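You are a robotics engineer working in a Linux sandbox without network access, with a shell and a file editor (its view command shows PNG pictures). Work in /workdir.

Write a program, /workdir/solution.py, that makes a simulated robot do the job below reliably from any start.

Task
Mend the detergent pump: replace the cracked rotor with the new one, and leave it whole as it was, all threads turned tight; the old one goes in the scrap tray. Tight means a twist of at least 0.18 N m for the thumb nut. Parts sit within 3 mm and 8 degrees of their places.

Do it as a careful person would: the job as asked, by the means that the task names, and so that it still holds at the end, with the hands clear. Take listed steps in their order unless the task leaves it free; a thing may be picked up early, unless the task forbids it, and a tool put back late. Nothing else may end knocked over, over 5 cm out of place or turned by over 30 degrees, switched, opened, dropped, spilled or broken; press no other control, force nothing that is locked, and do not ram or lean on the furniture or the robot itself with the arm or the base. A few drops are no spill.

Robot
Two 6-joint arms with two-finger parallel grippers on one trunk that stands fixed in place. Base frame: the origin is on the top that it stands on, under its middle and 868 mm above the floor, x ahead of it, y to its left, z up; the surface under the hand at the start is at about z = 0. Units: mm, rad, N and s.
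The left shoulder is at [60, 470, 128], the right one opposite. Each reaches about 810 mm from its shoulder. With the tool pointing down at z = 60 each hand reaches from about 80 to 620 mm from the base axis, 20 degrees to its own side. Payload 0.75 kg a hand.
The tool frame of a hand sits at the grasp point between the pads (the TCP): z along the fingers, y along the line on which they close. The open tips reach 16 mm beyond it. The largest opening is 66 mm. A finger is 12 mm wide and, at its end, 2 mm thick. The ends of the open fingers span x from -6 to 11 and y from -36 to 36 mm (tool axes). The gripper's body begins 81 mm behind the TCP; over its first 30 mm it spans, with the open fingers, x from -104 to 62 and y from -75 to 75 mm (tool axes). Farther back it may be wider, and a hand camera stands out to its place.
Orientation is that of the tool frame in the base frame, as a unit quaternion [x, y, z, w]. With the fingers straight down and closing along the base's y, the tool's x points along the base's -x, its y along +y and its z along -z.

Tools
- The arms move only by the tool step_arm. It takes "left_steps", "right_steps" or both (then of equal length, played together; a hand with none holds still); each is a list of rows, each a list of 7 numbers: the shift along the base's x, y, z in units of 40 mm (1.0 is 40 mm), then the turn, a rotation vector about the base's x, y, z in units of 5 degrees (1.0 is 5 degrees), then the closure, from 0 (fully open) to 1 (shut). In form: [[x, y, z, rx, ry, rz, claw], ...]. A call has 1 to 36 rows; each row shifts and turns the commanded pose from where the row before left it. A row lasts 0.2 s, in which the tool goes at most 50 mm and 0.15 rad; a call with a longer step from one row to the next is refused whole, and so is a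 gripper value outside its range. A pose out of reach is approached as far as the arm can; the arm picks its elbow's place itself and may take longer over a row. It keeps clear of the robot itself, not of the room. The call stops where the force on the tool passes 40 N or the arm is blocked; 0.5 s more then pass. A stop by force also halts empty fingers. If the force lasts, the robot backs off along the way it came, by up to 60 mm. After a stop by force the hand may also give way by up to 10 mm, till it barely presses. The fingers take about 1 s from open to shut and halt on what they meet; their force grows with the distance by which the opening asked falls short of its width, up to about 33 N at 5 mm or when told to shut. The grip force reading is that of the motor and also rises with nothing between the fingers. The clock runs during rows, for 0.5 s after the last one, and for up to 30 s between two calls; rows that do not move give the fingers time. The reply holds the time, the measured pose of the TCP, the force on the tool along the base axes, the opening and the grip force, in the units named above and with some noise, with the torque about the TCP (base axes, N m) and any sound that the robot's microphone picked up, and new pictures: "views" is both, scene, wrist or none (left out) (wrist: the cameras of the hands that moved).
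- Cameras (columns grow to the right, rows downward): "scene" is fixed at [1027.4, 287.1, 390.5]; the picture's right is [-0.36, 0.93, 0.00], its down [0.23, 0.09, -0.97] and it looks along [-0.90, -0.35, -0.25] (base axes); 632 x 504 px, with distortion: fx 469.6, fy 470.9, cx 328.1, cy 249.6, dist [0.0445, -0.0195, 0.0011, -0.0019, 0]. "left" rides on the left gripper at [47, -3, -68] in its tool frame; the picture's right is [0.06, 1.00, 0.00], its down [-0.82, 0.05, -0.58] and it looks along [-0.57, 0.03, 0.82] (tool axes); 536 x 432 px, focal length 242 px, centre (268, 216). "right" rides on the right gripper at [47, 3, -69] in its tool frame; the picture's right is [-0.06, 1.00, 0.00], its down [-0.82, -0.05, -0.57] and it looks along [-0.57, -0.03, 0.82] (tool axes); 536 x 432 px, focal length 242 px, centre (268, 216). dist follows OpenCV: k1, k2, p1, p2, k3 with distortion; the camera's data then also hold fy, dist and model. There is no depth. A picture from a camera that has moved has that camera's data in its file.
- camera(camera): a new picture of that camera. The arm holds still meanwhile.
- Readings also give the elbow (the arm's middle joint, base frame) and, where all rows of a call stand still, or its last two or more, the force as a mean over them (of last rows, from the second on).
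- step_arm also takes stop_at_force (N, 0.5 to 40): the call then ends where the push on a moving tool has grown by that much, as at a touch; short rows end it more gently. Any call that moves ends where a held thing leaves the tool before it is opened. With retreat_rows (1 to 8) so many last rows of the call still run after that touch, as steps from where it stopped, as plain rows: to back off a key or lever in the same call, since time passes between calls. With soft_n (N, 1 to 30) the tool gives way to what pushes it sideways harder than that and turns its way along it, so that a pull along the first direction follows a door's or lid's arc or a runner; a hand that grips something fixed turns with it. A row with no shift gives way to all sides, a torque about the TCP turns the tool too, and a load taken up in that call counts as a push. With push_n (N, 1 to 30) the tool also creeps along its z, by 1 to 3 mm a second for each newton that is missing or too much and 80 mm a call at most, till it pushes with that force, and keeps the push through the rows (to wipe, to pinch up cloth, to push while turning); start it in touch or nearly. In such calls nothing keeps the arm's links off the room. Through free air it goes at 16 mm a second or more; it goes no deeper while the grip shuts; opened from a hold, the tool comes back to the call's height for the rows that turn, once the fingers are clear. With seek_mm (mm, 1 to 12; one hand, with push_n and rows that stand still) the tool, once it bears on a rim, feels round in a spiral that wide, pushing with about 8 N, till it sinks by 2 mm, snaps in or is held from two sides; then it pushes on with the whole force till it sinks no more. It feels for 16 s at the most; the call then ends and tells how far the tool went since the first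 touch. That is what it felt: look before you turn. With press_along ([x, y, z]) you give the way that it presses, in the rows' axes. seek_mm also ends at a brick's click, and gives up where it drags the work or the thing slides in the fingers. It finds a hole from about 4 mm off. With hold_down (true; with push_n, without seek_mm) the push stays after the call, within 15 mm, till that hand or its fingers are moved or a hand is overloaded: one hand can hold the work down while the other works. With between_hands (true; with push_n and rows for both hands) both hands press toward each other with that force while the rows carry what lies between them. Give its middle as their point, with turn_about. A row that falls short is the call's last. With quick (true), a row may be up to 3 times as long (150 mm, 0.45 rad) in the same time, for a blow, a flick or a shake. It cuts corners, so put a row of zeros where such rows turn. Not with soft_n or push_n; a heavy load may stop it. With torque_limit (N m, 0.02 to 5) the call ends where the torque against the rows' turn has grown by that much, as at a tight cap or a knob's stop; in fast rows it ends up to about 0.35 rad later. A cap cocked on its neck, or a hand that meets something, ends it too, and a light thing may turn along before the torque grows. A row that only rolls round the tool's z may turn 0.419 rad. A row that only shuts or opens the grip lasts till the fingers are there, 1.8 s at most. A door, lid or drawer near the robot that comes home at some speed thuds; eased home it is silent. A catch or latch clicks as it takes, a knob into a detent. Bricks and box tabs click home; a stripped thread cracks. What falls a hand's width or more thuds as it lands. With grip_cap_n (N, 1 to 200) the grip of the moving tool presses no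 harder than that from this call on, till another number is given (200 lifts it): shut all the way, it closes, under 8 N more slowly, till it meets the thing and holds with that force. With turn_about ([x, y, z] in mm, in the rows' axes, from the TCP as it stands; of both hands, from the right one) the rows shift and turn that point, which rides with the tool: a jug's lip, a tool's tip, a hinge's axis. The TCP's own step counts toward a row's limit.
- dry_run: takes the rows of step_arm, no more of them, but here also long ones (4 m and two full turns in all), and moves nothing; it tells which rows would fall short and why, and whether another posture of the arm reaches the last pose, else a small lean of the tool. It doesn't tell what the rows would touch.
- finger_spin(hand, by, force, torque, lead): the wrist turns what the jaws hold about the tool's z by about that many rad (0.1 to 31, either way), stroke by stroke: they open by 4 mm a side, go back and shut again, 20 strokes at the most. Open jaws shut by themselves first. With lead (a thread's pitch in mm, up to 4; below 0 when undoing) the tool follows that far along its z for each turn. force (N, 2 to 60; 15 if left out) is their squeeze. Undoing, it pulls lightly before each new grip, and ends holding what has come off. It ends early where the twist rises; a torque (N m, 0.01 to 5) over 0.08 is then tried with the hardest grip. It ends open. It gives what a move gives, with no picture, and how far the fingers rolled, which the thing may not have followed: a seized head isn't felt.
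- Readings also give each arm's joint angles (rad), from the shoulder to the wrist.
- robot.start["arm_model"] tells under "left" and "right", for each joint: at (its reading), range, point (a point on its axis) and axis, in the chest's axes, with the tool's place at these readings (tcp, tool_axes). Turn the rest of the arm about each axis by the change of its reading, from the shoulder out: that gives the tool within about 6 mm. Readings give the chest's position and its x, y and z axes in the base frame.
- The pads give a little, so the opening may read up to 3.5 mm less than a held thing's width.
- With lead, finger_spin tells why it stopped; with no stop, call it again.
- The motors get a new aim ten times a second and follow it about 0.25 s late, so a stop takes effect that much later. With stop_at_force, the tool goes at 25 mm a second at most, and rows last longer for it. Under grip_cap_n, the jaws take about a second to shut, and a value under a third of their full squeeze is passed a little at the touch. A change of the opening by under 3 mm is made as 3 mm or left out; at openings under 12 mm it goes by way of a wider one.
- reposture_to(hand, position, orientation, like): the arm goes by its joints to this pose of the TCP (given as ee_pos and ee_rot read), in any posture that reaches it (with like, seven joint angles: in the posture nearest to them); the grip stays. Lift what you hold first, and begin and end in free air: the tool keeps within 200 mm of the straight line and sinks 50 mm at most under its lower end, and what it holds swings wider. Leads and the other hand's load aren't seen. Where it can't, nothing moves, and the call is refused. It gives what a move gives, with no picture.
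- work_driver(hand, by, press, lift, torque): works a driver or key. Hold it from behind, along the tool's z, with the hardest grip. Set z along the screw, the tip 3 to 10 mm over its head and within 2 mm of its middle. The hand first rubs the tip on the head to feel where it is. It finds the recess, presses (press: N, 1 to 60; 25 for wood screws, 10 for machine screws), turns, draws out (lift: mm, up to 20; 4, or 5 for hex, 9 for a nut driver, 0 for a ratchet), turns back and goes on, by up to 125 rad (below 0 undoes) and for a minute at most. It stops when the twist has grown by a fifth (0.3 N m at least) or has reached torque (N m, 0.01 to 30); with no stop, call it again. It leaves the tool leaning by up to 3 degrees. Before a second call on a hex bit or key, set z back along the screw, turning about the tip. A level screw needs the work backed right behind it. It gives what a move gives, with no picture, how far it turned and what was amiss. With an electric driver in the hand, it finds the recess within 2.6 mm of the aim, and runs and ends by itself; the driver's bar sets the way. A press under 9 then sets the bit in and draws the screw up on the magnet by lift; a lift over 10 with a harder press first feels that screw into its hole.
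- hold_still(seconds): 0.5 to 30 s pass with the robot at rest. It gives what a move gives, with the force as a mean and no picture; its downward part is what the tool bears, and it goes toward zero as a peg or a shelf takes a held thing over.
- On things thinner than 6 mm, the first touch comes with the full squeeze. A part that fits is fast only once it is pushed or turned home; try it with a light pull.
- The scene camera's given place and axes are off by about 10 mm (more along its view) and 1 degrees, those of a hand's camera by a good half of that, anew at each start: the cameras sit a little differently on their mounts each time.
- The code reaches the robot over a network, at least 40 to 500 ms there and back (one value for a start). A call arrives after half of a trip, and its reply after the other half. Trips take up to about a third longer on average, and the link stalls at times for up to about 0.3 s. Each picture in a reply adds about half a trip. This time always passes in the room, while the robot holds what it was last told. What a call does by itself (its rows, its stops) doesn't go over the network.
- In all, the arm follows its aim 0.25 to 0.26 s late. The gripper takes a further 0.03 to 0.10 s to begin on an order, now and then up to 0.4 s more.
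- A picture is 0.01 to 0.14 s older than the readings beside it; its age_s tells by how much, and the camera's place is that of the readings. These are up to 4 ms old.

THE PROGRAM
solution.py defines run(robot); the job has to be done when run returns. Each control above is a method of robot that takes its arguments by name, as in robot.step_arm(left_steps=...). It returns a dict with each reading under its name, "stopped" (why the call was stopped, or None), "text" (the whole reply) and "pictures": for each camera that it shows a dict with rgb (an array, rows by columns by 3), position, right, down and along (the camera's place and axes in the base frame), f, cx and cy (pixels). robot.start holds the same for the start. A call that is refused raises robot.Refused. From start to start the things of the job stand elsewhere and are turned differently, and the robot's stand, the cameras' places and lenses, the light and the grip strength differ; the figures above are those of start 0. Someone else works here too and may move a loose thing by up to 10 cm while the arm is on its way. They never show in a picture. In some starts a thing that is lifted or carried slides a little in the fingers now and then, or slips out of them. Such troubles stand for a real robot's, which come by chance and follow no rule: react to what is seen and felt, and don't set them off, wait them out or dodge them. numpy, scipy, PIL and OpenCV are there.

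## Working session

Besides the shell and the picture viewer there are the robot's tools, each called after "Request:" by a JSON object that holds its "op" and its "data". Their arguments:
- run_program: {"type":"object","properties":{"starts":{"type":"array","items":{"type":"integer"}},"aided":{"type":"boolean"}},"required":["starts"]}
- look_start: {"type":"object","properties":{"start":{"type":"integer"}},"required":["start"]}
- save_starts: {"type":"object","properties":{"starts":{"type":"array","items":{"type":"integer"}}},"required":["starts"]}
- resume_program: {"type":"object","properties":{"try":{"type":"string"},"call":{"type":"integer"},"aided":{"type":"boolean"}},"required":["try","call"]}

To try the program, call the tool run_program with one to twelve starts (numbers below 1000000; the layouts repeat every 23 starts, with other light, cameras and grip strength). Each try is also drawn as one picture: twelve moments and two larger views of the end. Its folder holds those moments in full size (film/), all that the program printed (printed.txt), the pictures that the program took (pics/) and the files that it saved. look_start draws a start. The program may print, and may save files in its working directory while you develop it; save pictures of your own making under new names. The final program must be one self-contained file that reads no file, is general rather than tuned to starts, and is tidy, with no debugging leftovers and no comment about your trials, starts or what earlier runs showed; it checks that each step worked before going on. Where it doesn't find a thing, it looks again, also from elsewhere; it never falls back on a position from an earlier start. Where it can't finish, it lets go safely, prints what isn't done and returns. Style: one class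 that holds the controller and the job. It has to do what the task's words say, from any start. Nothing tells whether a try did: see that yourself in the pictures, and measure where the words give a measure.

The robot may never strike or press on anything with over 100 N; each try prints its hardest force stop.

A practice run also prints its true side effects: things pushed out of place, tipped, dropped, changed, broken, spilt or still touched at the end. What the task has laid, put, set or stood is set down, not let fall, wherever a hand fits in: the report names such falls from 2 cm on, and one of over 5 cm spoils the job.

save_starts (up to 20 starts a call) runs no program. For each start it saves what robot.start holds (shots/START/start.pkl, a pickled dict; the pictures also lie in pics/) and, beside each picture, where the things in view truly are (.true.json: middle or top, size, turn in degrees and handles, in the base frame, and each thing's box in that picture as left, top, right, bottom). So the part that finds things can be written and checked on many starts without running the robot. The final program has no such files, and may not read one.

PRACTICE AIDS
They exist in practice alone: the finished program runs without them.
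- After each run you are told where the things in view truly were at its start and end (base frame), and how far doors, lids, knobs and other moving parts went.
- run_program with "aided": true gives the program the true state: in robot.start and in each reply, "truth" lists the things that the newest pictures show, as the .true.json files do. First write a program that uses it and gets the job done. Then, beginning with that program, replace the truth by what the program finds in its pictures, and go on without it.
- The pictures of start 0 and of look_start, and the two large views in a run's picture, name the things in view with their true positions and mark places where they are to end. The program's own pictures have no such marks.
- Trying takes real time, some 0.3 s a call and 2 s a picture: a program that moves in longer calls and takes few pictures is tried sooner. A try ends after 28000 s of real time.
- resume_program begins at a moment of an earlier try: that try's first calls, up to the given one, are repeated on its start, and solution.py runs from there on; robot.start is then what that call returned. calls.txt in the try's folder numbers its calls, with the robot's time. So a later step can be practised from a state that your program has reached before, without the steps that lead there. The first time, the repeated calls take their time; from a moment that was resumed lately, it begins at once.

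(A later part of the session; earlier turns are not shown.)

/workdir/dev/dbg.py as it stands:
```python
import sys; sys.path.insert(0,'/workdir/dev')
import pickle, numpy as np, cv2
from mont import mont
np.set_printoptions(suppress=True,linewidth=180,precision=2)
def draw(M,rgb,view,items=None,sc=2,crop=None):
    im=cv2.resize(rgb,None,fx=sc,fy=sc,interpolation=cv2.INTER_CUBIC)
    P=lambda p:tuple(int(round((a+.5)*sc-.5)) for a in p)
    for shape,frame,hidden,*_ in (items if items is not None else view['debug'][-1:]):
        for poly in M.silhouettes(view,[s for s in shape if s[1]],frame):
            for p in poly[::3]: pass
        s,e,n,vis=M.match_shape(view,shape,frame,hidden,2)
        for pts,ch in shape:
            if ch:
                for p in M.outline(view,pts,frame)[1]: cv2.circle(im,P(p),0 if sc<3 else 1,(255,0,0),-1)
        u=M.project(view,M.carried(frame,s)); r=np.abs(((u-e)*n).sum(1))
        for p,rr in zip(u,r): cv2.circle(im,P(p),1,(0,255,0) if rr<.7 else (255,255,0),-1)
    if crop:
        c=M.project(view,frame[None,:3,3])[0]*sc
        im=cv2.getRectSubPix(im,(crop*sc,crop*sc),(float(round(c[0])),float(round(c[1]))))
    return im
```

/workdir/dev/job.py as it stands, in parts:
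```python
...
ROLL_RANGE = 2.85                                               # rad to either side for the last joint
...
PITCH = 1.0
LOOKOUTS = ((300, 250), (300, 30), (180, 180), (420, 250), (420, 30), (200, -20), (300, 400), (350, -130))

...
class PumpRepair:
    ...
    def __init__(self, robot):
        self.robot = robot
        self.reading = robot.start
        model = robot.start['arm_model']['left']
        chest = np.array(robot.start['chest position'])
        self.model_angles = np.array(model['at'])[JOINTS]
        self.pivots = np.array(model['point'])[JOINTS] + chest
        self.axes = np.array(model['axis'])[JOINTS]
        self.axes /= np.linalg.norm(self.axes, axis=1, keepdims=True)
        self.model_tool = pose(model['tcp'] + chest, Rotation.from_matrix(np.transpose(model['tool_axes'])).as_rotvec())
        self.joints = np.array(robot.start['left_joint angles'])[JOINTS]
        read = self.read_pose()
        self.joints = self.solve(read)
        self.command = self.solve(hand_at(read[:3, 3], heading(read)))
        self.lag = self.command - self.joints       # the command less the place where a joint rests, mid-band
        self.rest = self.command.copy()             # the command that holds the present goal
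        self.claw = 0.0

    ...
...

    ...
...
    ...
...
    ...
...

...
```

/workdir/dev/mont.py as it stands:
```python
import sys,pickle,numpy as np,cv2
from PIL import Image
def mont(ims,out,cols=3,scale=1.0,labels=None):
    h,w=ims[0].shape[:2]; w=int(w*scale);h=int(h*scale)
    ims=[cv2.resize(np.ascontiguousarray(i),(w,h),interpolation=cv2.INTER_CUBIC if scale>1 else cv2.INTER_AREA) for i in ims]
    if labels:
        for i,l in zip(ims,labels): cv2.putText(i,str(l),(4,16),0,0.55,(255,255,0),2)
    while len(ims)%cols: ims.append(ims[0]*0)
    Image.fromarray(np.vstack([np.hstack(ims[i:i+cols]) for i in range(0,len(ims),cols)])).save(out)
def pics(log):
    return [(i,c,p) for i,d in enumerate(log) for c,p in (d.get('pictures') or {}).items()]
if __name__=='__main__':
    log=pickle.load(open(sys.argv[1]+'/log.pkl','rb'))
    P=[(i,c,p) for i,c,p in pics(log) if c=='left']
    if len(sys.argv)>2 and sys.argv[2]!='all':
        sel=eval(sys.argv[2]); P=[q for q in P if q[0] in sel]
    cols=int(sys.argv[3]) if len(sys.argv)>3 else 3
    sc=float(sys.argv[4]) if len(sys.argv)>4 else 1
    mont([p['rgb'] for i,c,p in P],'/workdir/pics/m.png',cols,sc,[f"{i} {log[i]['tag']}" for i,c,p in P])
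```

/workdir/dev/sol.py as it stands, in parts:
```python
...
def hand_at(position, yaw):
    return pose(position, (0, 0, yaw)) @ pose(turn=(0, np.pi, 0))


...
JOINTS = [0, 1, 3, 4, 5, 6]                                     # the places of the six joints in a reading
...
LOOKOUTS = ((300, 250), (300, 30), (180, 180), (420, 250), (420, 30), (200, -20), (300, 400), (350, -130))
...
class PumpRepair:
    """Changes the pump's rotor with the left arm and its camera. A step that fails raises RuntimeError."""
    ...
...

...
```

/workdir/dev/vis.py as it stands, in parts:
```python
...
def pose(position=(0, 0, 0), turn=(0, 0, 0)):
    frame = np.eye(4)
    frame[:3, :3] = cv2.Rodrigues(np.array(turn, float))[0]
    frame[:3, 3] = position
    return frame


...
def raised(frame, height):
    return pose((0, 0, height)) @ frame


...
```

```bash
                joints[5] += np.arctan2(twist[1], twist[0]) * np.sign(jacobian[3:, 5] @ frame[:3, 2])
                continue
            step = np.linalg.lstsq(jacobian, gap(target, frame), rcond=None)[0]
            joints += step / max(1, np.abs(step).max() / 0.3)
            if np.abs(step).max() < 1e-5:
                joints[5] = wrapped(joints[5])
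                return joints
        raise RuntimeError('a place is out of reach')

    def hand(self):
        """Where the hand truly is."""
        return nudged(self.read_pose(), self.state[HAND])

    def mount(self):
        return nudged(self.given_mount, self.state[MOUNT])

    def pump(self, y=0, z=0):
        """The pump's frame, or one that lies so far along it and above the table."""
        x_pump, y_pump, yaw = self.state[PUMP]
        return pose((x_pump, y_pump, 0), (0, 0, yaw)) @ pose((0, y, z))

    def joints_for(self, target):
        return self.solve(nudged(target, -self.state[HAND]))

    def rolled(self, target, roll):
        """The target, turned about the tool's z till the last joint stands at roll."""
        return target @ pose(turn=(0, 0, self.joints_for(target)[5] - roll))

    def pressing(self, depth):
        """The change of the command that presses straight down, as a sinking by depth mm would."""
        lever = self.forward(self.joints)[1][2]
        return -depth * lever / STIFFNESS / (lever @ (lever / STIFFNESS))

    # ------------------------------------------------------------ motion

    def play(self, rows, **options):
        rows = [[float(value) for value in (*row[:3] / 40, *np.degrees(row[3:]) / 5, self.claw)] for row in rows]
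        for first in range(0, len(rows), 36):
            self.reading = self.robot.step_arm(left_steps=rows[first:first + 36], **options)
            entry = {k: v for k, v in self.reading.items() if k not in ('pictures', 'text', 'truth')}  #D
            entry.update(extra=[l for l in self.reading['text'].split('\n') if not l.startswith(('t:', 'left', 'right_', 'chest'))], rows=len(rows), options=options, truth=self.reading.get('truth'))  #D
            self.log.append(entry)  #D
            if entry['extra'] or entry['stopped']: self.note('   !!', entry['stopped'], entry['extra'])  #D
            if self.reading['stopped']:
                break
        self.joints = self.solve(self.read_pose())

    def drive(self, command, pace=30, roll_pace=0.41, **options):
        """Takes the commanded pose in a straight line to that of these joint angles."""
        start, end = self.forward(self.command)[0], self.forward(command)[0]
        shift, turn = np.split(gap(end, start), 2)
        count = max(1, int(np.ceil(np.linalg.norm(shift) / pace)))
        sweep = command[5] - self.command[5] - command[0] + self.command[0]
        if abs(sweep) < 3 and np.linalg.norm(turn) < min(0.14, roll_pace) * count:
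            rows = [np.r_[shift, turn] / count] * count
        else:
            tilt = np.cross(start[:3, 2], end[:3, 2])
            tilt *= np.arccos(np.clip(start[:3, 2] @ end[:3, 2], -1, 1)) / (np.linalg.norm(tilt) + 1e-12)
            roll = gap(end, nudged(start, np.r_[0, 0, 0, tilt]))[3:] @ -end[:3, 2]
            roll = sweep + wrapped(roll - sweep)
            count = max(count, int(np.ceil(abs(roll) / roll_pace)))
            leans = int(np.ceil(np.linalg.norm(tilt) / 0.14 + 1e-9))
            rows = [np.r_[0, 0, 0, tilt] / leans] * leans + [np.r_[shift, -end[:3, 2] * roll] / count] * count
        before = self.joints
        self.play(rows, **options)
        if self.reading['stopped']:
            way = command - self.command
            command = self.command + way * np.clip((self.joints - before) @ way / (way @ way + 1e-12), 0, 1)
            self.rest = command
        self.command = command
        if self.reading['stopped'] and 'torque_limit' not in options:
            raise RuntimeError('the arm was stopped: ' + self.reading['stopped'])

    def move(self, target, tolerance=8.0, pace=30, tries=6):
        """Brings the hand to the target, making up for the joints' friction and learning how they sag."""
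        goal = self.joints_for(target)
        for _ in range(tries):
            need = goal - self.joints
            way = np.sign(need) * (np.abs(need) > 0.0008)
            self.rest = goal + self.lag
            self.drive(self.rest + way * DEAD_BAND, pace)
            self.lag += 0.6 * np.abs(way) * np.clip(goal - self.joints, -0.015, 0.015)
            miss = gap(self.hand(), target)
            self.note('      move', self.show(target), 'miss', miss[:3], np.degrees(miss[3:]), 'lag', self.lag * 1000, 'F', self.reading['left_contact_force'])  #D
            if np.linalg.norm(miss * (1, 1, 0.5, 30, 30, 15)) < tolerance:
                break
        self.rest = goal + self.lag
        if np.linalg.norm(miss[:3]) > tolerance + 12:
            raise RuntimeError('the hand did not get to its place')

    def touch(self, target, depth=0.0, pace=4):
        """Goes to the target where something may be in the way, and presses on; returns the height left over."""
        goal = self.joints_for(target)
        need = goal - self.joints
        self.rest = goal + self.lag + self.pressing(depth)
        self.drive(self.rest + np.clip(need / 0.004, -1, 1) * DEAD_BAND, pace)
        miss = gap(self.hand(), target)
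        self.note('    touch', self.show(target), depth, 'miss', miss[:3], np.degrees(miss[3:]), 'F', self.reading['left_contact_force'])  #D
        return miss[2]

    def wiggle(self, target, depth, size):
        """Presses toward the target while circling sideways, out to size mm and back; returns the height left."""
        goal = self.joints_for(target) + self.lag + self.pressing(depth)
        sideways = np.linalg.inv(self.forward(goal)[1])[:, :2]
        path = [self.command]
        for step, radius in enumerate(np.interp(np.arange(19), (0, 5, 11, 18), (0.3, 1, 1, 0))):
            change = sideways @ (np.cos(1.2 * step), np.sin(1.2 * step))
            path.append(goal + radius * (change * size + np.clip(change / 0.002, -1, 1) * DEAD_BAND))
        frames = [self.forward(joints)[0] for joints in path]
        self.play([gap(after, before) for before, after in zip(frames, frames[1:])])
        self.command = self.rest = goal
        miss = gap(self.hand(), target)
        self.note('    wiggle', depth, size, 'miss', miss[:3], np.degrees(miss[3:]), 'F', self.reading['left_contact_force'])  #D
        return miss[2]

    def set_fingers(self, opening, force=200):
        self.claw = 1 - opening / FULL_OPENING
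        self.drive(self.rest, grip_cap_n=force)
        self.drive(self.rest)
        self.note('    fingers', opening, '->', self.reading['left_width'], self.reading['left_finger_force'])  #D

    def rise(self, height):
        if height > 1:
            self.move(raised(self.hand(), height), tolerance=10, pace=20)

    def travel(self, target, tolerance=8.0):
        """Goes to the target over the top of the pump, unless it is close by."""
        hand = self.hand()
        level = CRUISE + (16 if self.held is None else max(16, self.hold[2, 3]))
        way = gap(target, hand)
        pace = 35 if self.held is None else 22
        if np.linalg.norm(way[:2]) > 12 or np.linalg.norm(way[3:]) > 0.25:
            self.rise(level - hand[2, 3] if hand[2, 3] < level - 6 else 0)
            if target[2, 3] < level:
                self.move(raised(target, level - target[2, 3]), pace=pace)
        self.move(target, tolerance, pace)

    # ------------------------------------------------------------ seeing

    def look(self):
        """A picture from the hand's camera; the held thing and the pump in it update their estimates."""
        self.drive(self.rest, views='wrist')
        picture = self.reading['pictures']['left']
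        if self.gains is None:
            self.gains = colour_gains(picture['rgb'])
        view = make_view(picture, self.gains)
        fingers = finger_shape(self.reading['left_width'])
        if not self.camera_known:
            self.calibrate_camera(view, fingers)
        view['hidden'] = silhouettes(view, fingers, inverse(self.mount()))
        try:  #D
            if self.held: self.check_hold(view)  #D
        finally:  #D
            self.log[-1].update(held=self.held, hold=self.hold, state=self.state.copy(), doubt=self.doubt.copy(), flags=(self.has_rotor, self.has_cover, dict(self.nuts_on)), loose=list(self.loose))  #D
        if self.held:  #R
            self.check_hold(view)  #R
        way = gap(self.read_pose(), self.last_look)
        distance, turn = np.linalg.norm(way[:3]), np.linalg.norm(way[3:])
        self.doubt[HAND, HAND] += spread(*[0.25 + 0.007 * distance] * 3, *[0.002 + 4e-5 * distance + 0.001 * turn] * 3)
        self.last_look = self.read_pose()
        if self.pump_known:
            self.track_pump(view, (8, 5, 3, 2))
        view['camera'] = self.hand() @ self.mount()
        self.log[-1].update(state_after=self.state.copy())  #D
        return view

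    def calibrate_camera(self, view, fingers):
        """Finds from the fingers' outlines how the camera sits on its mount."""
        def frame_of(state):
            return inverse(nudged(self.given_mount, state[MOUNT]))

        fits = []
        for shift in ((0, 0), (6, 6), (6, -6), (-6, 6), (-6, -6)):
            start = self.state + np.r_[np.zeros(6), shift, np.zeros(7)]
            fits.append(fit_shape(view, fingers, frame_of, self.state, self.doubt, (30, 20, 12, 6, 3, 2), start=start))
        state, doubt, _, share = max(fits, key=lambda fit: fit[2])
        self.note('camera', state[MOUNT][:3], np.degrees(state[MOUNT][3:]), share)  #D
        if share > 0.85:
            self.state, self.doubt, self.camera_known = state, doubt, True

    def track_pump(self, view, reaches, least_share=0.5):
        """Corrects the estimate of the hand's pose by the pump's outlines; tells whether they were seen."""
        read = self.read_pose()

        def frame_of(state):
            camera = nudged(read, state[HAND]) @ nudged(self.given_mount, state[MOUNT])
            return inverse(camera) @ pose((*state[PUMP][:2], 0), (0, 0, state[PUMP][2]))

        shape = pump_shape(self.has_rotor, self.has_cover, self.nuts_on)
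        state, doubt, good, share = fit_shape(view, shape, frame_of, self.state, self.doubt, reaches, view['hidden'])
        self.note('    pump', good, share, 'err', state[:3], np.degrees(state[3:6]), 'hand', self.show(nudged(read, state[HAND])))  #D
        if good < 35 or share < least_share:
            return False
        self.state, self.doubt = state, doubt
        return True

    def spot_pump(self, view):
        """Looks for the pump anywhere in a picture."""
        for pixels in sorted(blobs(view, colour_mask(view, 'blue')), key=len, reverse=True)[:4]:
            patch, breadth, length = patch_of(view, pixels, 45)
            if not (60 < breadth < 140 and 90 < length < 200):
                continue
            for turn in (0, 0.2, -0.2, np.pi / 2):
                self.state[PUMP] = *patch[:2, 3], wrapped(heading(patch) + turn, np.pi)
                if self.track_pump(view, (20, 14, 9, 5, 3, 2), least_share=0.6):
                    return True
        return False

    def measure(self, view, name, guess, doubt, reaches=(10, 6, 3, 2), hidden=()):
        """Fits a thing's place near a guess; returns it with the count and the share of good outline samples."""
        to_camera = inverse(view['camera'])
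        change, _, good, share = fit_shape(view, THINGS[name]['shape'], lambda change: to_camera @ nudged(guess, change),
                                           np.zeros(6), doubt, reaches, view['hidden'] + list(hidden))
        self.note('    measure', name, self.show(nudged(guess, change)), good, share)  #D
        return nudged(guess, change), good, share

    def remeasure(self, view, name, place):
        """A loose thing's place if it is still about where it was, else None."""
        free_yaw = 0.2 if THINGS[name]['period'] else 1e-3
        place, good, share = self.measure(view, name, place, spread(8, 8, 1, 0.004, 0.004, free_yaw), (14, 9, 5, 3, 2),
                                          self.pump_outline(view))
        return place if good >= 20 and share > 0.55 else None

    def pump_outline(self, view):
        shape = pump_shape(self.has_rotor, self.has_cover, self.nuts_on)[1:]
        return silhouettes(view, shape, inverse(view['camera']) @ self.pump())

    def detect(self, view, name):
        """The places of all things of this name in a picture, the surest first."""
        thing = THINGS[name]
        short, long = sorted(thing['size'][:2])
        found = []
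        for pixels in blobs(view, colour_mask(view, thing['colour'])):
            patch, breadth, length = patch_of(view, pixels, thing['size'][2] / 2)
            distance = np.linalg.norm(patch[:2, 3] - self.pivots[0, :2])
            if not (0.45 * short < breadth < short + 35 and 0.45 * long < length < long + 35 and 110 < distance < 720):
                continue
            turns = np.arange(0, np.pi - 0.1, np.pi / 4) if thing['period'] else (0,)
            doubt = spread(15, 15, 1, 0.004, 0.004, 0.5 if thing['period'] else 1e-3)
            place, good, share = max((self.measure(view, name, patch @ pose(turn=(0, 0, turn)), doubt,
                                                   (16, 10, 6, 3, 2), self.pump_outline(view)) for turn in turns),
                                     key=lambda fit: fit[1])
            if good >= 15 and share > 0.6:
                found.append((share, place))
        return [place for _, place in sorted(found, key=lambda item: -item[0])]

    def check_hold(self, view):
        """Measures how the held thing sits in the fingers."""
        thing = THINGS[self.held]
        if abs(self.reading['left_width'] - thing['width']) > 4:
            raise RuntimeError(f'the {self.held} is not in the fingers')
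        to_camera = inverse(self.mount())
        free_yaw = 0.05 if 'rotor' in self.held else 0.005
        fits = [fit_shape(view, thing['shape'], lambda change: to_camera @ nudged(self.hold, change), np.zeros(6),
                          spread(shift, 0.3, shift, 0.006, tilt, free_yaw), reaches, view['hidden'])
                for shift, tilt, reaches in ((0.6, 0.01, (4, 3, 2)), (4, 0.12, (20, 12, 7, 4, 3, 2)))]
        change, _, good, share = fits[0] if fits[0][2] > 0.85 * fits[1][2] else fits[1]
        self.note('    hold', self.held, self.hold[:3, 3], [(f[2], round(f[3], 2), f[0][:3].round(1).tolist(), np.degrees(f[0][3:]).round(1).tolist()) for f in fits])  #D
        if share > 0.45:
            self.hold = nudged(self.hold, change)
        view['hidden'] = view['hidden'] + silhouettes(view, thing['shape'], to_camera @ self.hold)

    def is_bare(self, view, points):
        """Whether the picture shows empty table at these points."""
        pixels = project(view, carried(inverse(view['camera']), points))
        if (pixels < 0).any() or (pixels >= view['size']).any():
            return False
        region = np.zeros(view['size'][::-1], np.uint8)
        cv2.fillConvexPoly(region, pixels[hull(pixels)].astype(np.int32), 1)
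        for polygon in view['hidden']:
            cv2.fillConvexPoly(region, np.round(polygon).astype(np.int32), 0)
            cv2.polylines(region, [np.round(polygon).astype(np.int32)], True, 0, 13)
        self.note('    bare', colour_mask(view, 'table')[region > 0].mean(), region.sum())  #D
        return region.any() and colour_mask(view, 'table')[region > 0].mean() > 0.97

    # ------------------------------------------------------------ knowing where things are

    def survey(self):
        """Finds the pump, settles the camera's and the hand's errors on it, and finds the tray and the new rotor."""
        for x, y in LOOKOUTS:
            self.travel(hand_at((x, y, 270), 0), tolerance=20)
            view = self.look()
            if self.camera_known and self.spot_pump(view):
                break
        else:
            raise RuntimeError('the pump was not found')
        self.pump_known = True
        for yaw, ahead in ((0, 50), (1.4, 20), (-1.5, 40), (-2.9, 10), (-0.7, 0)):
            self.travel(self.pump(z=160) @ pose(turn=(0, 0, yaw)) @ hand_at((ahead, 0, 0), 0))
            self.look()
        settled = self.doubt[HAND, 6:] @ np.linalg.solve(self.doubt[6:, 6:], self.doubt[6:, HAND])
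        self.doubt[HAND, HAND] -= settled
        self.doubt[6:], self.doubt[:, 6:] = 0, 0
        self.doubt[6:, 6:] = np.eye(9) * 1e-10
        self.note('surveyed', self.state[PUMP], 'mount', self.state[6:9], np.degrees(self.state[9:12]))  #D
        for name in ('tray', 'new rotor'):
            self.loose.append((name, self.search(name)))

    def obstacles(self):
        top = NUT_SEAT + 17 if self.nuts_on else 83
        boxes = [(self.pump(), (90, 120, 50)), (self.pump(), (24, 164, 8)), (self.pump(), (56, 110, top)),
                 (pose((*self.pivots[0, :2], 0)), (190, 190, 20)), (pose((*self.pivots[0, :2], 0)), (110, 110, 200))]
        return boxes + [(place, THINGS[name]['size']) for name, place in self.loose]

    def viewpoint(self, place, height=135):
        """A pose of the hand from which the camera looks down on a place, and on the pump if that is near."""
        outward_yaw = np.arctan2(*(place[:2, 3] - self.pivots[0, :2])[::-1])
        return hand_at((*place[:2, 3], height), outward_yaw) @ pose((-15, 0, 0))

    def search(self, name, near=None):
        """Finds a thing: from above its last place, then from ever farther away."""
        near = self.pump() if near is None else near
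        poses = [self.viewpoint(near, 250)] + [hand_at((x, y, 270), 0) for x, y in LOOKOUTS]
        for target in poses:
            self.travel(target, tolerance=20)
            for place in self.detect(self.look(), name):
                self.travel(self.viewpoint(place))
                place = self.remeasure(self.look(), name, place)
                if place is not None:
                    self.note('found', name, self.show(place))  #D
                    return place
        raise RuntimeError(f'the {name} was not found')

    def locate(self, name):
        """Looks afresh for a thing and takes it off the list of those that lie about."""
        known = [index for index, (other, _) in enumerate(self.loose) if other == name]
        if not known:
            return self.search(name)
        last = self.loose.pop(known[0])[1]
        self.travel(self.viewpoint(last))
        place = self.remeasure(self.look(), name, last)
        return self.search(name, last) if place is None else place

    def free_spot(self, name):
        """A place near the pump where a thing can be set down and picked up again, seen to be empty."""
        boxes, refused = self.obstacles(), []
        spots = [self.pump() @ pose((x, y, 0), (0, 0, yaw)) for x in range(-180, 151, 15) for y in range(-210, 211, 15)
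                 for yaw in ((0, np.pi / 2) if name == 'cover' else (0,))]
        for spot in sorted(spots, key=lambda spot: np.linalg.norm(spot[:2, 3] - self.pump()[:2, 3])):
            if not 190 < np.linalg.norm(spot[:2, 3] - self.pivots[0, :2]) < 520:
                continue
            if clearance(carried(spot, footprint(name)), boxes + refused) < 32 or self.best_hold(name, spot)[1] < 14:
                continue
            self.travel(self.viewpoint(spot, 170))
            if self.is_bare(self.look(), carried(spot, footprint(name, 12))):
                self.note('spot for', name, self.show(spot))  #D
                return spot
            refused.append((spot, (1, 1, 1)))
            if len(refused) > 8:
                break
        raise RuntimeError(f'there is no room for the {name}')

    # ------------------------------------------------------------ handling

    def nominal_hold(self, name, turn=0.0):
        return hand_at(THINGS[name]['base'], 0) @ pose(turn=(0, 0, turn))

    def room_for(self, name, target, boxes):
        """The clearance of the open hand at a target; none if the wrist can't turn that far."""
        if abs(self.joints_for(target)[5]) > ROLL_RANGE:
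            return -np.inf
        return clearance(carried(target, hand_points(THINGS[name]['opening'])), boxes)

    def best_hold(self, name, place):
        """The hold on a thing that leaves the hand most room and faces the pump, and that room."""
        boxes, options = self.obstacles(), []
        for turn in np.arange(0, 2 * np.pi - 0.1, np.pi if name == 'cover' else np.pi / 6):
            hold = self.nominal_hold(name, turn)
            target = place @ inverse(hold)
            room = self.room_for(name, target, boxes)
            toward = (self.pump()[:3, 3] - place[:3, 3]) @ -target[:3, 0]
            askew = abs(np.sin(turn)) if 'rotor' in name else 0
            options.append((min(room, 15) - 6 * askew + np.tanh(toward / 100), room, hold))
        _, room, hold = max(options, key=lambda option: option[0])
        return hold, room

    def grip(self, name, place, hold, force=200):
        """Comes down over a thing whose place is known, and closes the fingers on it."""
        self.move(place @ inverse(hold), tolerance=0.9, pace=8)
        self.set_fingers(0, force)
        if abs(self.reading['left_width'] - THINGS[name]['width']) > 3:
            raise RuntimeError(f'the fingers missed the {name}')
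        self.held, self.hold = name, inverse(self.hand()) @ place
        self.hold[1, 3] = 0

    def release(self):
        name, self.held = self.held, None
        self.set_fingers(THINGS[name]['opening'])

    def pick_up(self, name):
        """Takes a thing from the table, looking again on the way down in case it has been moved."""
        place = self.locate(name)
        hold, room = self.best_hold(name, place)
        self.note('pick', name, self.show(place), 'room', room)  #D
        if room < 2:
            raise RuntimeError(f'the hand has no room at the {name}')
        self.set_fingers(THINGS[name]['opening'])
        for height in (45, THINGS[name]['size'][2] - THINGS[name]['base'][2] + 24):
            self.travel(raised(place @ inverse(hold), height), tolerance=2)
            last, place = place, self.remeasure(self.look(), name, place)
            if place is None:
                self.loose.append((name, last))
                raise RuntimeError(f'the {name} has been moved')
        self.grip(name, place, hold)
        self.rise(25)
        self.look()

    def target_for(self, place, turns=(0, np.pi)):
        """The hand's pose that puts the held thing at a place, turned by the one of turns that suits best."""
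        boxes = self.obstacles()
        targets = [place @ pose(turn=(0, 0, turn)) @ inverse(self.hold) for turn in turns]
        return max(targets, key=lambda target: min(self.room_for(self.held, target, boxes), 15)
                   - abs(self.joints_for(target)[5] - self.joints[5]))

    def set_down(self, place):
        name = self.held
        turns = (0, np.pi) if name == 'cover' else np.arange(0, 2 * np.pi, np.pi / 6)
        place = self.target_for(place, turns) @ self.hold
        self.travel(raised(place @ inverse(self.hold), 35))
        self.look()
        self.move(raised(place @ inverse(self.hold), 9), tolerance=2, pace=10)
        self.look()
        if self.touch(raised(place @ inverse(self.hold), -1.5), depth=2) > 7:
            raise RuntimeError(f'something lies under the {name}')
        self.touch(self.hand())
        self.release()
        self.loose.append((name, place))
        self.rise(40)

    def line_up(self, place, height):
        """Brings the held thing exactly over a place on the pump."""
        self.travel(raised(place @ inverse(self.hold), height + 22))
        self.look()
        for _ in range(4):
            self.move(raised(place @ inverse(self.hold), height), tolerance=0.7, pace=8)
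            self.look()
            miss = gap(self.hand() @ self.hold, raised(place, height))
            self.note('  lined up', miss[:3], np.degrees(miss[3:]))  #D
            if np.linalg.norm(miss * (1, 1, 0.2, 20, 20, 20)) < 0.9:
                break

    def insert(self, place, height, slack=1.2):
        """Lowers the held thing from a height onto its seat, feeling for the fit where it catches."""
        target = place @ inverse(self.hold)
        left = height
        for _ in range(12):
            step = max(left - 4, -0.5)
            now = self.touch(raised(target, step), depth=1)
            if now > step + 1.5:
                now = self.wiggle(raised(target, now), depth=5, size=1.5)
            if now < slack:
                return
            if now > left - 0.7:
                now = self.wiggle(raised(target, now), depth=7, size=3)
                if now > left - 0.7:
                    break
            left = now
        raise RuntimeError(f'the {self.held} does not go home')

    # ------------------------------------------------------------ the thumb nuts

    def nut_height(self, view, stud):
        """How far the nut on a stud stands above its seat, or None if it is not there."""
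        guess = self.pump(stud, NUT_SEAT + self.nuts_on[stud])
        place, good, share = self.measure(view, 'nut', guess, spread(0.15, 0.15, 3, 0.003, 0.003, 1e-3), (8, 5, 3, 2))
        return place[2, 3] - NUT_SEAT if good > 20 and share > 0.55 else None

    def take_nut(self, stud, roll, force):
        """Grips the nut on a stud with the last joint at roll."""
        def target():
            return self.rolled(self.pump(stud, NUT_SEAT + self.nuts_on[stud]) @ inverse(self.nominal_hold('nut')), roll)

        self.move(target(), tolerance=3)
        height = self.nut_height(self.look(), stud)
        if height is None:
            raise RuntimeError('a nut is not on its stud')
        self.nuts_on[stud] = height
        self.grip('nut', target() @ self.nominal_hold('nut'), self.nominal_hold('nut'), force)
        self.note('  nut', stud, 'height', height)  #D

    def turn_nut(self, stud, angle, depth=0.0, **options):
        """Turns the held nut along its thread; returns how far the wrist went."""
        before = self.joints[5]
        advance = PITCH * angle / (2 * np.pi)
        self.rest = self.rest + np.linalg.solve(self.forward(self.joints)[1], (0, 0, advance, 0, 0, 0))
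        self.rest[5] += angle
        self.drive(self.rest + self.pressing(depth), **options)
        self.nuts_on[stud] += PITCH * (self.joints[5] - before) / (2 * np.pi)
        self.note('  turned', self.joints[5] - before, 'of', angle, 'T', self.reading['left_ft_torque'], 'F', self.reading['left_contact_force'], 'w', self.reading['left_width'], self.show(self.hand()))  #D
        return self.joints[5] - before

    def nut_is_free(self):
        """Tries the held nut with a light pull."""
        rest, height = self.rest, self.hand()[2, 3]
        self.drive(rest + self.pressing(-11), pace=5)
        self.drive(self.command)
        self.drive(self.command)
        self.note('  pull: rise', self.hand()[2, 3] - height, 'F', self.reading['left_contact_force'], self.reading.get('left_mean force'))  #D
        if self.reading['left_contact_force'][2] > -5.5:
            self.rest = self.command
            return True
        self.drive(rest, pace=5)
        return False

    def remove_nut(self, stud):
        spot = self.free_spot('nut')
        self.set_fingers(THINGS['nut']['opening'])
        self.travel(self.rolled(self.pump(stud, NUT_SEAT + 28) @ inverse(self.nominal_hold('nut')), -ROLL_RANGE), 2)
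        self.look()
        for _ in range(14):
            self.take_nut(stud, -ROLL_RANGE, 25)
            self.turn_nut(stud, 2 * ROLL_RANGE)
            if self.nuts_on[stud] > 3.5 and self.nut_is_free():
                break
            self.release()
        else:
            raise RuntimeError('a nut does not come off')
        del self.nuts_on[stud]
        self.rise(8)
        self.set_fingers(0)
        self.set_down(spot)

    def fit_nut(self, stud):
        self.pick_up('nut')
        seat = self.rolled(self.pump(stud, NUT_SEAT) @ inverse(self.nominal_hold('nut')), ROLL_RANGE)
        place = seat @ self.nominal_hold('nut')
        self.hold = self.hold @ pose(turn=(0, 0, -heading(inverse(self.nominal_hold('nut')) @ self.hold)))
        self.line_up(place, 13)
        self.insert(raised(place, 6), 7, slack=1.5)
        self.nuts_on[stud] = (self.hand() @ self.hold)[2, 3] - NUT_SEAT
        self.touch(self.hand(), depth=0)
        self.turn_nut(stud, -2 * ROLL_RANGE, depth=5, torque_limit=0.25)
        self.look()  #D
        self.nut_is_free()  #D
        for _ in range(12):
            self.release()
            self.take_nut(stud, ROLL_RANGE, 25)
            slow = self.nuts_on[stud] < 1.6
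            self.turn_nut(stud, -2 * ROLL_RANGE, depth=3, roll_pace=0.2 if slow else 0.41, torque_limit=0.2)
            if self.reading['stopped']:
                break
        for _ in range(6):  #D
            self.turn_nut(stud, -0.04)  #D
        self.release()
        self.note('final nut height', self.nut_height(self.look(), stud))  #D
        self.rise(30)

    # ------------------------------------------------------------ the cover and the rotors

    def lift_off(self, name, place, height):
        """Takes a part straight up off the pump."""
        turns = (0, np.pi)
        hold = min((self.nominal_hold(name, turn) for turn in turns),
                   key=lambda hold: abs(self.joints_for(place @ inverse(hold))[5]))
        self.set_fingers(THINGS[name]['opening'])
        self.travel(raised(place @ inverse(hold), 50))
        self.look()
        self.move(raised(place @ inverse(hold), 22), tolerance=1.5)
        self.look()
        self.grip(name, place, hold)
        for step in (6, 13, height):
            self.touch(raised(place @ inverse(hold), step), pace=5)

    def remove_cover(self):
        spot = self.free_spot('cover')
        self.lift_off('cover', self.pump(z=COVER_SEAT), 26)
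        self.has_cover = False
        self.look()
        self.set_down(spot)

    def scrap_rotor(self):
        tray = self.locate('tray')
        self.loose.append(('tray', tray))
        self.lift_off('old rotor', self.pump(z=ROTOR_SEAT), 22)
        self.has_rotor = False
        self.look()
        self.set_down(raised(tray, TRAY_FLOOR))

    def fit_rotor(self):
        self.pick_up('new rotor')
        place = self.target_for(self.pump(z=ROTOR_SEAT)) @ self.hold
        self.line_up(place, 16)
        self.insert(place, 16)
        self.look()  #D
        self.release()
        self.has_rotor = True
        self.rise(25)
        self.measure(self.look(), 'new rotor', place, spread(1, 1, 3, .02, .02, .1))  #D

    def fit_cover(self):
        self.pick_up('cover')
        place = self.target_for(self.pump(z=COVER_SEAT)) @ self.hold
        self.travel(raised(place @ inverse(self.hold), 45) @ pose((-55, 0, 0)))
        self.look()
        self.line_up(place, 22)
        self.insert(place, 22)
        self.look()  #D
        self.release()
        self.has_cover = True
        self.rise(25)
        self.look()  #D

    def work(self):
        self.survey()
        for stud in STUDS:
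            self.remove_nut(stud)
        self.remove_cover()
        self.scrap_rotor()
        self.fit_rotor()
        self.fit_cover()
        for stud in STUDS:
            self.fit_nut(stud)
        self.travel(self.viewpoint(self.pump(), 220))
        self.look()  #D


def run(robot):
    job = PumpRepair(robot)  #D
    try:  #D
        job.work()  #D
    except Exception:  #D
        import traceback; job.note(traceback.format_exc()); print(traceback.format_exc()[-300:])  #D
    import pickle; pickle.dump(dict(log=job.log, start={k: v for k, v in robot.start.items() if k != 'pictures'}, mount=job.given_mount, gains=job.gains), open('log.pkl', 'wb'))  #D
    PumpRepair(robot).work()  #R
E
cat > dev/build.py <<'E'
import sys,re
final=len(sys.argv)>1 and sys.argv[1]=='final'
out=[]
for l in (open('/workdir/dev/vis.py').read()+open('/workdir/dev/job.py').read()).split('\n'):
    if l.endswith('#D'):
        if not final: out.append(l)
    elif l.endswith('#R'):
        if final: out.append(l[:-2].rstrip())
    else: out.append(l)
s='\n'.join(out)
if final:
    s=re.sub(r'\n\n\n(    [#d])',r'\n\n\1',s)
open('/workdir/solution.py','w').write(s)
if not final: open('/workdir/dev/sol.py','w').write(s)
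E
python3 dev/build.py; cat > dev/t1.py <<'E'
from dbg import *
import sol as M; from sol import *
import os; os.chdir('/tmp')
class Fake:
    def __init__(s,st): s.start=pickle.load(open(f'/workdir/shots/{st}/start.pkl','rb'))
    def step_arm(s,left_steps,**k):
        r=np.array(left_steps); print(len(r),r[0],r[-1],r[:,:6].sum(0)*[40,40,40,5,5,5]); return s.start
j=PumpRepair(Fake(4)); print(j.joints,j.command,j.lag*1000,j.given_mount)
for y in(0,1,-1,-2.9): print(j.joints_for(hand_at((270,220,100),y)))
print(j.joints_for(j.rolled(hand_at((270,220,100),0),2.85)))
j.drive(j.joints_for(hand_at((270,220,100),1.5))); j.drive(j.joints_for(hand_at((270,220,100),-3.5)));j.drive(j.joints_for(hand_at((470,-100,30),-3.5)))
print(j.pressing(10)*1000, j.nominal_hold('cover'), heading(hand_at((0,0,0),.3)), heading(pose(turn=(0,0,.3))))
E
python3 dev/t1.py
```

```text
[ 0.24 -0.3   1.82 -0.    1.63  0.24] [ 0.24 -0.31  1.84  0.    1.61  0.24] [ -1.11 -12.36  10.9    1.47 -17.46  -1.09] [[  0.06  -0.82  -0.57  48.93]
 [  1.     0.05   0.04  -2.69]
 [ -0.    -0.57   0.82 -67.75]
 [  0.     0.     0.     1.  ]]
[ 0.87 -0.01  2.03  0.    1.13  0.87]
[ 0.87 -0.01  2.03  0.    1.13  1.87]
[ 0.87 -0.01  2.03 -0.    1.13 -0.13]
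[ 0.87 -0.01  2.03 -0.    1.13 -2.03]
[ 0.87 -0.01  2.03  0.    1.13  2.85]
10 [ 0.  0.  0. -0. -0.  0.  0.] [-0.13 -0.52 -0.4  -0.    0.    1.91  0.  ] [ -47.6  -186.   -145.2    -0.     -0.     85.95]
14 [ 0.  0.  0.  0.  0. -0.  0.] [-0.    0.    0.   -0.   -0.   -4.41  0.  ] [  -0.      0.      0.      0.      0.   -286.48]Traceback (most recent call last):
  File "/workdir/dev/t1.py", line 11, in <module>
    j.drive(j.joints_for(hand_at((270,220,100),1.5))); j.drive(j.joints_for(hand_at((270,220,100),-3.5)));j.drive(j.joints_for(hand_at((470,-100,30),-3.5)))
                                                                                                                  ~~~~~~~~~~~~^^^^^^^^^^^^^^^^^^^^^^^^^^^^^
  File "/workdir/dev/sol.py", line 444, in joints_for
    return self.solve(nudged(target, -self.state[HAND]))
           ~~~~~~~~~~^^^^^^^^^^^^^^^^^^^^^^^^^^^^^^^^^^^
  File "/workdir/dev/sol.py", line 429, in solve
    raise RuntimeError('a place is out of reach')
RuntimeError: a place is out of reach
```

```bash
cd /workdir; cat > dev/t2.py <<'E'
from dbg import *
from sol import *
class Fake:
    def __init__(s,st): s.start=pickle.load(open(f'/workdir/shots/{st}/start.pkl','rb'))
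j=PumpRepair(Fake(4))
rng=np.array(j.robot.start['arm_model']['left']['range'])[JOINTS]
for z in(20,60,135,170,200,250,270,320):
    ok=[]
    for r in range(60,760,10):
        try:
            q=j.joints_for(hand_at((60+r*.7071,470-r*.7071,z),0))
            if ((q>rng[:,0])&(q<rng[:,1])).all(): ok.append(r)
        except RuntimeError: pass
    print(z,min(ok),max(ok))
for p in LOOKOUTS: print(p,np.hypot(p[0]-60,p[1]-470))
E
python3 dev/t2.py
```

```text
20 60 590
60 60 590
135 60 560
170 60 550
200 60 540
250 60 510
270 60 500
320 60 450
(300, 250) 325.5764119219941
(300, 30) 501.1985634456667
(180, 180) 313.8470965295043
(420, 250) 421.90046219457975
(420, 30) 568.5068161420758
(200, -20) 509.6076922496363
(300, 400) 250.0
(350, -130) 666.4082832618454
```

```bash
cd /workdir; python3 - <<'E'
s=open('dev/job.py').read()
def rep(a,b,n=1):
    global s
    assert s.count(a)>=1,a
    s=s.replace(a,b)
rep("LOOKOUTS = ((300, 250), (300, 30), (180, 180), (420, 250), (420, 30), (200, -20), (300, 400), (350, -130))",
"LOOKOUTS = ((250, -45), (440, -60), (330, -85), (420, -25), (250, -5), (160, -65), (460, -85))   # mm, degrees")
rep("        self.model_tool =","        self.ranges = np.array(model['range'])[JOINTS]\n        self.model_tool =")
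rep("    def rolled(self",'''    def bearing(self, frame):
        """How far from the shoulder a frame lies, and in which direction."""
        away = frame[:2, 3] - self.pivots[0, :2]
        return np.linalg.norm(away), np.arctan2(away[1], away[0])

    def outward(self, frame, distance):
        direction = self.bearing(frame)[1]
        return pose((distance * np.cos(direction), distance * np.sin(direction), 0)) @ frame

    def reaches(self, target):
        """Whether the arm gets to the target with some reach and turn to spare."""
        try:
            joints = self.joints_for(self.outward(target, 15))
        except RuntimeError:
            return False
        return bool(np.all((joints > self.ranges[:, 0] + 0.1) & (joints < self.ranges[:, 1] - 0.1)))

    def within_reach(self, target):
        """The target, or if that is too far off, the nearest pose on the way back to the shoulder."""
        for distance in range(0, 300, 15):
            if self.reaches(self.outward(target, -distance)):
                return self.outward(target, -distance)
        return target

    def rolled(self''')
rep("self.move(raised(self.hand(), height), tolerance=10, pace=20)","self.move(self.within_reach(raised(self.hand(), height)), tolerance=10, pace=20)")
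rep("self.move(raised(target, level - target[2, 3]), pace=pace)","self.move(self.within_reach(raised(target, level - target[2, 3])), pace=pace)")
rep("""        for x, y in LOOKOUTS:
            self.travel(hand_at((x, y, 270), 0), tolerance=20)""","""        for target in self.lookouts():
            self.travel(target, tolerance=20)""")
rep("""        outward_yaw = np.arctan2(*(place[:2, 3] - self.pivots[0, :2])[::-1])
        return hand_at((*place[:2, 3], height), outward_yaw) @ pose((-15, 0, 0))
""","""        return self.within_reach(self.outward(hand_at((*place[:2, 3], height), self.bearing(place)[1]), 15))

    def lookouts(self):
        shoulder = pose((*self.pivots[0, :2], 0))
        return [shoulder @ pose(turn=(0, 0, np.radians(angle))) @ hand_at((radius, 0, 270), 0)
                for radius, angle in LOOKOUTS]
""")
rep("looks down on a place, and on the pump if that is near.","looks down on a place.")
rep("""        poses = [self.viewpoint(near, 250)] + [hand_at((x, y, 270), 0) for x, y in LOOKOUTS]
        for target in poses:""","""        for target in [self.viewpoint(near, 250)] + self.lookouts():""")
rep("distance = np.linalg.norm(patch[:2, 3] - self.pivots[0, :2])","distance = self.bearing(patch)[0]")
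rep("np.linalg.norm(spot[:2, 3] - self.pivots[0, :2]) < 520","self.bearing(spot)[0] < 500")
rep("""        if abs(self.joints_for(target)[5]) > ROLL_RANGE:""","""        if not self.reaches(target):""")
rep("none if the wrist can't turn that far","none if the arm can't get there")
rep("            if np.abs(step).max() < 1e-5:","            if np.abs(step).max() < 1e-4:")
open('dev/job.py','w').write(s)
E
python3 dev/build.py; python3 dev/t1.py 2>&1 | head -9
```

```text
[ 0.24 -0.3   1.82 -0.    1.63  0.24] [ 0.24 -0.31  1.84  0.    1.61  0.24] [ -1.11 -12.36  10.9    1.47 -17.46  -1.09] [[  0.06  -0.82  -0.57  48.93]
 [  1.     0.05   0.04  -2.69]
 [ -0.    -0.57   0.82 -67.75]
 [  0.     0.     0.     1.  ]]
[ 0.87 -0.01  2.03  0.    1.13  0.87]
[ 0.87 -0.01  2.03  0.    1.13  1.87]
[ 0.87 -0.01  2.03 -0.    1.13 -0.13]
[ 0.87 -0.01  2.03 -0.    1.13 -2.03]
[ 0.87 -0.01  2.03  0.    1.13  2.85]
```

Request:
{"op": "run_program", "data": {"starts": [4,2,6,9], "aided": true}}

```text
start 4: the program ran to its end; ended at 1 s after 1 calls; force stops 0; side effects: none; picture: runs/010_start4/film.png
truly, at the start (base frame, mm): new rotor middle [250.0, 60.0, 14.0], turned -118.0 degrees; pump cover middle [270.0, 220.0, 69.0], turned -90.0 degrees; thumb nut middle [270.0, 262.0, 82.0], turned -90.0 degrees; thumb nut middle [270.0, 178.0, 82.0], turned -90.0 degrees; cracked rotor middle [270.0, 220.0, 64.0], turned -90.0 degrees; scrap tray top [260.0, 390.0, 4.0], turned -90.0 degrees; scrap tray middle [260.0, 390.0, 13.0], turned -90.0 degrees; belt switch middle [509.0, 385.0, 73.0], turned to 0.0 degrees (shut 0.0, open 50.0); large wooden board middle [554.0, -413.0, 6.0], turned -90.0 degrees; main switch middle [509.0, 446.0, 73.0],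 turned to 0.0 degrees (shut 0.0, open 90.0); green wash button middle [509.0, 329.0, 68.0], slid to -0.0 (shut 0.0, open 4.0); red stop button middle [509.0, 287.0, 68.0], slid to -0.0 (shut 0.0, open 4.0); fork middle [540.0, -271.0, 25.0], turned 68.0 degrees; fork middle [591.0, -252.0, 22.0], turned 144.0 degrees
truly, at the end (base frame, mm): new rotor middle [250.0, 60.0, 14.0], turned -118.0 degrees; pump cover middle [270.0, 220.0, 69.0], turned -90.0 degrees; thumb nut middle [270.0, 262.0, 82.0], turned -90.0 degrees; thumb nut middle [270.0, 178.0, 82.0], turned -90.0 degrees; cracked rotor middle [270.0, 220.0, 64.0], turned -90.0 degrees; scrap tray top [260.0, 390.0, 4.0], turned -90.0 degrees; scrap tray middle [260.0, 390.0, 13.0], turned -90.0 degrees; belt switch middle [509.0, 385.0, 73.0], turned to 0.0 degrees (shut 0.0, open 50.0); large wooden board middle [554.0, -413.0, 6.0], turned -90.0 degrees; main switch middle [509.0, 446.0, 73.0], turned to 0.0 degrees (shut 0.0, open 90.0); green wash button middle [509.0, 329.0, 68.0], slid to -0.0 (shut 0.0, open 4.0); red stop button middle [509.0, 287.0, 68.0], slid to -0.0 (shut 0.0, open 4.0); fork middle [540.0, -271.0, 25.0], turned 68.0 degrees; fork middle [591.0, -252.0, 22.0], turned 144.0 degrees
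truly, parts that move: belt switch turns from 0 (shut) to 50 (open) degrees: 0 at the start, 0 to 0 on the way, 0 at the end; main switch turns from 0 (shut) to 90 (open) degrees: 0 at the start, 0 to 0 on the way, 0 at the end; green wash button slides from 0 (shut) to 4 (open) mm: -0 at the start, -0 to -0 on the way, -0 at the end; red stop button slides from 0 (shut) to 4 (open) mm: -0 at the start, -0 to -0 on the way, -0 at the end
~^^^^^^^^^^^^^^^^^^^^^^^^^^^^^^^^^^^^^^^^^^^^^^
           ~~~~~~~~~~~~^^
Refused: row 2 steps farther than a row can; nothing moved

start 2: the program ran to its end; ended at 0 s after 1 calls; force stops 0; side effects: none; picture: runs/010_start2/film.png
truly, at the start (base frame, mm): new rotor middle [342.0, 42.0, 14.0], turned -177.0 degrees; pump cover middle [320.0, 320.0, 69.0], turned -90.0 degrees; thumb nut middle [320.0, 362.0, 82.0], turned -90.0 degrees; thumb nut middle [320.0, 278.0, 82.0], turned -90.0 degrees; cracked rotor middle [320.0, 320.0, 64.0], turned -90.0 degrees; scrap tray top [380.0, 201.0, 4.0], turned -175.0 degrees; large wooden board middle [604.0, -313.0, 6.0], turned -90.0 degrees; scrap tray middle [380.0, 201.0, 13.0], turned -175.0 degrees; fork middle [590.0, -171.0, 25.0], turned 68.0 degrees; red stop button middle [559.0, 387.0, 68.0], slid to -0.0 (shut 0.0, open 4.0); green wash button middle [559.0, 429.0, 68.0], slid to -0.0 (shut 0.0, open 4.0); fork middle [641.0, -152.0, 22.0], turned 144.0 degrees; belt switch middle [559.0, 485.0, 73.0], turned to 0.0 degrees (shut 0.0, open 50.0)
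truly, at the end (base frame, mm): new rotor middle [342.0, 42.0, 14.0], turned -177.0 degrees; pump cover middle [320.0, 320.0, 69.0], turned -90.0 degrees; thumb nut middle [320.0, 362.0, 82.0], turned -90.0 degrees; thumb nut middle [320.0, 278.0, 82.0], turned -90.0 degrees; cracked rotor middle [320.0, 320.0, 64.0], turned -90.0 degrees; scrap tray top [380.0, 201.0, 4.0], turned -175.0 degrees; large wooden board middle [604.0, -313.0, 6.0], turned -90.0 degrees; scrap tray middle [380.0, 201.0, 13.0], turned -175.0 degrees; fork middle [590.0, -171.0, 25.0], turned 68.0 degrees; red stop button middle [559.0, 387.0, 68.0], slid to -0.0 (shut 0.0, open 4.0); green wash button middle [559.0, 429.0, 68.0], slid to -0.0 (shut 0.0, open 4.0); fork middle [641.0, -152.0, 22.0], turned 144.0 degrees; belt switch middle [559.0, 485.0, 73.0], turned to 0.0 degrees (shut 0.0, open 50.0)
truly, parts that move: red stop button slides from 0 (shut) to 4 (open) mm: -0 at the start, -0 to -0 on the way, -0 at the end; green wash button slides from 0 (shut) to 4 (open) mm: -0 at the start, -0 to -0 on the way, -0 at the end; belt switch turns from 0 (shut) to 50 (open) degrees: 0 at the start, 0 to 0 on the way, 0 at the end
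~^^^^^^^^^^^^^^^^^^^^^^^^^^^^^^^^^^^^^^^^^^^^^^
           ~~~~~~~~~~~~^^
Refused: row 2 steps farther than a row can; nothing moved

start 6: the program ran to its end; ended at 0 s after 1 calls; force stops 0; side effects: none; picture: runs/010_start6/film.png
truly, at the start (base frame, mm): new rotor middle [99.0, 55.0, 14.0], turned -144.0 degrees; pump cover middle [170.0, 220.0, 69.0], turned -90.0 degrees; thumb nut middle [170.0, 262.0, 82.0], turned -90.0 degrees; thumb nut middle [170.0, 178.0, 82.0], turned -90.0 degrees; cracked rotor middle [170.0, 220.0, 64.0], turned -90.0 degrees; scrap tray top [81.0, 269.0, 4.0], turned -92.0 degrees; large wooden board middle [454.0, -413.0, 6.0], turned -90.0 degrees; belt switch middle [409.0, 385.0, 73.0], turned to 0.0 degrees (shut 0.0, open 50.0); main switch middle [409.0, 446.0, 73.0], turned to 0.0 degrees (shut 0.0, open 90.0); fork middle [440.0, -271.0, 25.0], turned 68.0 degrees; green wash button middle [409.0, 329.0, 68.0], slid to -0.0 (shut 0.0, open 4.0); red stop button middle [409.0, 287.0, 68.0], slid to -0.0 (shut 0.0, open 4.0); fork middle [491.0, -252.0, 22.0], turned 144.0 degrees; scrap tray middle [81.0, 269.0, 13.0], turned -92.0 degrees
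truly, at the end (base frame, mm): new rotor middle [99.0, 55.0, 14.0], turned -144.0 degrees; pump cover middle [170.0, 220.0, 69.0], turned -90.0 degrees; thumb nut middle [170.0, 262.0, 82.0], turned -90.0 degrees; thumb nut middle [170.0, 178.0, 82.0], turned -90.0 degrees; cracked rotor middle [170.0, 220.0, 64.0], turned -90.0 degrees; scrap tray top [81.0, 269.0, 4.0], turned -92.0 degrees; large wooden board middle [454.0, -413.0, 6.0], turned -90.0 degrees; belt switch middle [409.0, 385.0, 73.0], turned to 0.0 degrees (shut 0.0, open 50.0); main switch middle [409.0, 446.0, 73.0], turned to 0.0 degrees (shut 0.0, open 90.0); fork middle [440.0, -271.0, 25.0], turned 68.0 degrees; green wash button middle [409.0, 329.0, 68.0], slid to -0.0 (shut 0.0, open 4.0); red stop button middle [409.0, 287.0, 68.0], slid to -0.0 (shut 0.0, open 4.0); fork middle [491.0, -252.0, 22.0], turned 144.0 degrees; scrap tray middle [81.0, 269.0, 13.0], turned -92.0 degrees
truly, parts that move: belt switch turns from 0 (shut) to 50 (open) degrees: 0 at the start, 0 to 0 on the way, 0 at the end; main switch turns from 0 (shut) to 90 (open) degrees: 0 at the start, 0 to 0 on the way, 0 at the end; green wash button slides from 0 (shut) to 4 (open) mm: -0 at the start, -0 to -0 on the way, -0 at the end; red stop button slides from 0 (shut) to 4 (open) mm: -0 at the start, -0 to -0 on the way, -0 at the end
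~^^^^^^^^^^^^^^^^^^^^^^^^^^^^^^^^^^^^^^^^^^^^^^
           ~~~~~~~~~~~~^^
Refused: row 2 steps farther than a row can; nothing moved

start 9: the program ran to its end; ended at 0 s after 1 calls; force stops 0; side effects: none; picture: runs/010_start9/film.png
truly, at the start (base frame, mm): new rotor middle [181.0, 102.0, 14.0], turned -171.0 degrees; pump cover middle [270.0, 220.0, 69.0], turned -90.0 degrees; thumb nut middle [270.0, 262.0, 82.0], turned -90.0 degrees; thumb nut middle [270.0, 178.0, 82.0], turned -90.0 degrees; cracked rotor middle [270.0, 220.0, 64.0], turned -90.0 degrees; scrap tray top [359.0, 232.0, 4.0], turned 94.0 degrees; large wooden board middle [554.0, -413.0, 6.0], turned -90.0 degrees; fork middle [540.0, -271.0, 25.0], turned 68.0 degrees; fork middle [591.0, -252.0, 22.0], turned 144.0 degrees; scrap tray middle [359.0, 232.0, 13.0], turned 94.0 degrees; belt switch middle [509.0, 385.0, 73.0], turned to 0.0 degrees (shut 0.0, open 50.0); green wash button middle [509.0, 329.0, 68.0], slid to -0.0 (shut 0.0, open 4.0); red stop button middle [509.0, 287.0, 68.0], slid to -0.0 (shut 0.0, open 4.0); main switch middle [509.0, 446.0, 73.0], turned to 0.0 degrees (shut 0.0, open 90.0)
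truly, at the end (base frame, mm): new rotor middle [181.0, 102.0, 14.0], turned -171.0 degrees; pump cover middle [270.0, 220.0, 69.0], turned -90.0 degrees; thumb nut middle [270.0, 262.0, 82.0], turned -90.0 degrees; thumb nut middle [270.0, 178.0, 82.0], turned -90.0 degrees; cracked rotor middle [270.0, 220.0, 64.0], turned -90.0 degrees; scrap tray top [359.0, 232.0, 4.0], turned 94.0 degrees; large wooden board middle [554.0, -413.0, 6.0], turned -90.0 degrees; fork middle [540.0, -271.0, 25.0], turned 68.0 degrees; fork middle [591.0, -252.0, 22.0], turned 144.0 degrees; scrap tray middle [359.0, 232.0, 13.0], turned 94.0 degrees; belt switch middle [509.0, 385.0, 73.0], turned to 0.0 degrees (shut 0.0, open 50.0); green wash button middle [509.0, 329.0, 68.0], slid to -0.0 (shut 0.0, open 4.0); red stop button middle [509.0, 287.0, 68.0], slid to -0.0 (shut 0.0, open 4.0); main switch middle [509.0, 446.0, 73.0], turned to 0.0 degrees (shut 0.0, open 90.0)
truly, parts that move: belt switch turns from 0 (shut) to 50 (open) degrees: 0 at the start, 0 to 0 on the way, 0 at the end; green wash button slides from 0 (shut) to 4 (open) mm: -0 at the start, -0 to -0 on the way, -0 at the end; red stop button slides from 0 (shut) to 4 (open) mm: -0 at the start, -0 to -0 on the way, -0 at the end; main switch turns from 0 (shut) to 90 (open) degrees: 0 at the start, 0 to 0 on the way, 0 at the end
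~^^^^^^^^^^^^^^^^^^^^^^^^^^^^^^^^^^^^^^^^^^^^^^
           ~~~~~~~~~~~~^^
Refused: row 2 steps farther than a row can; nothing moved
```

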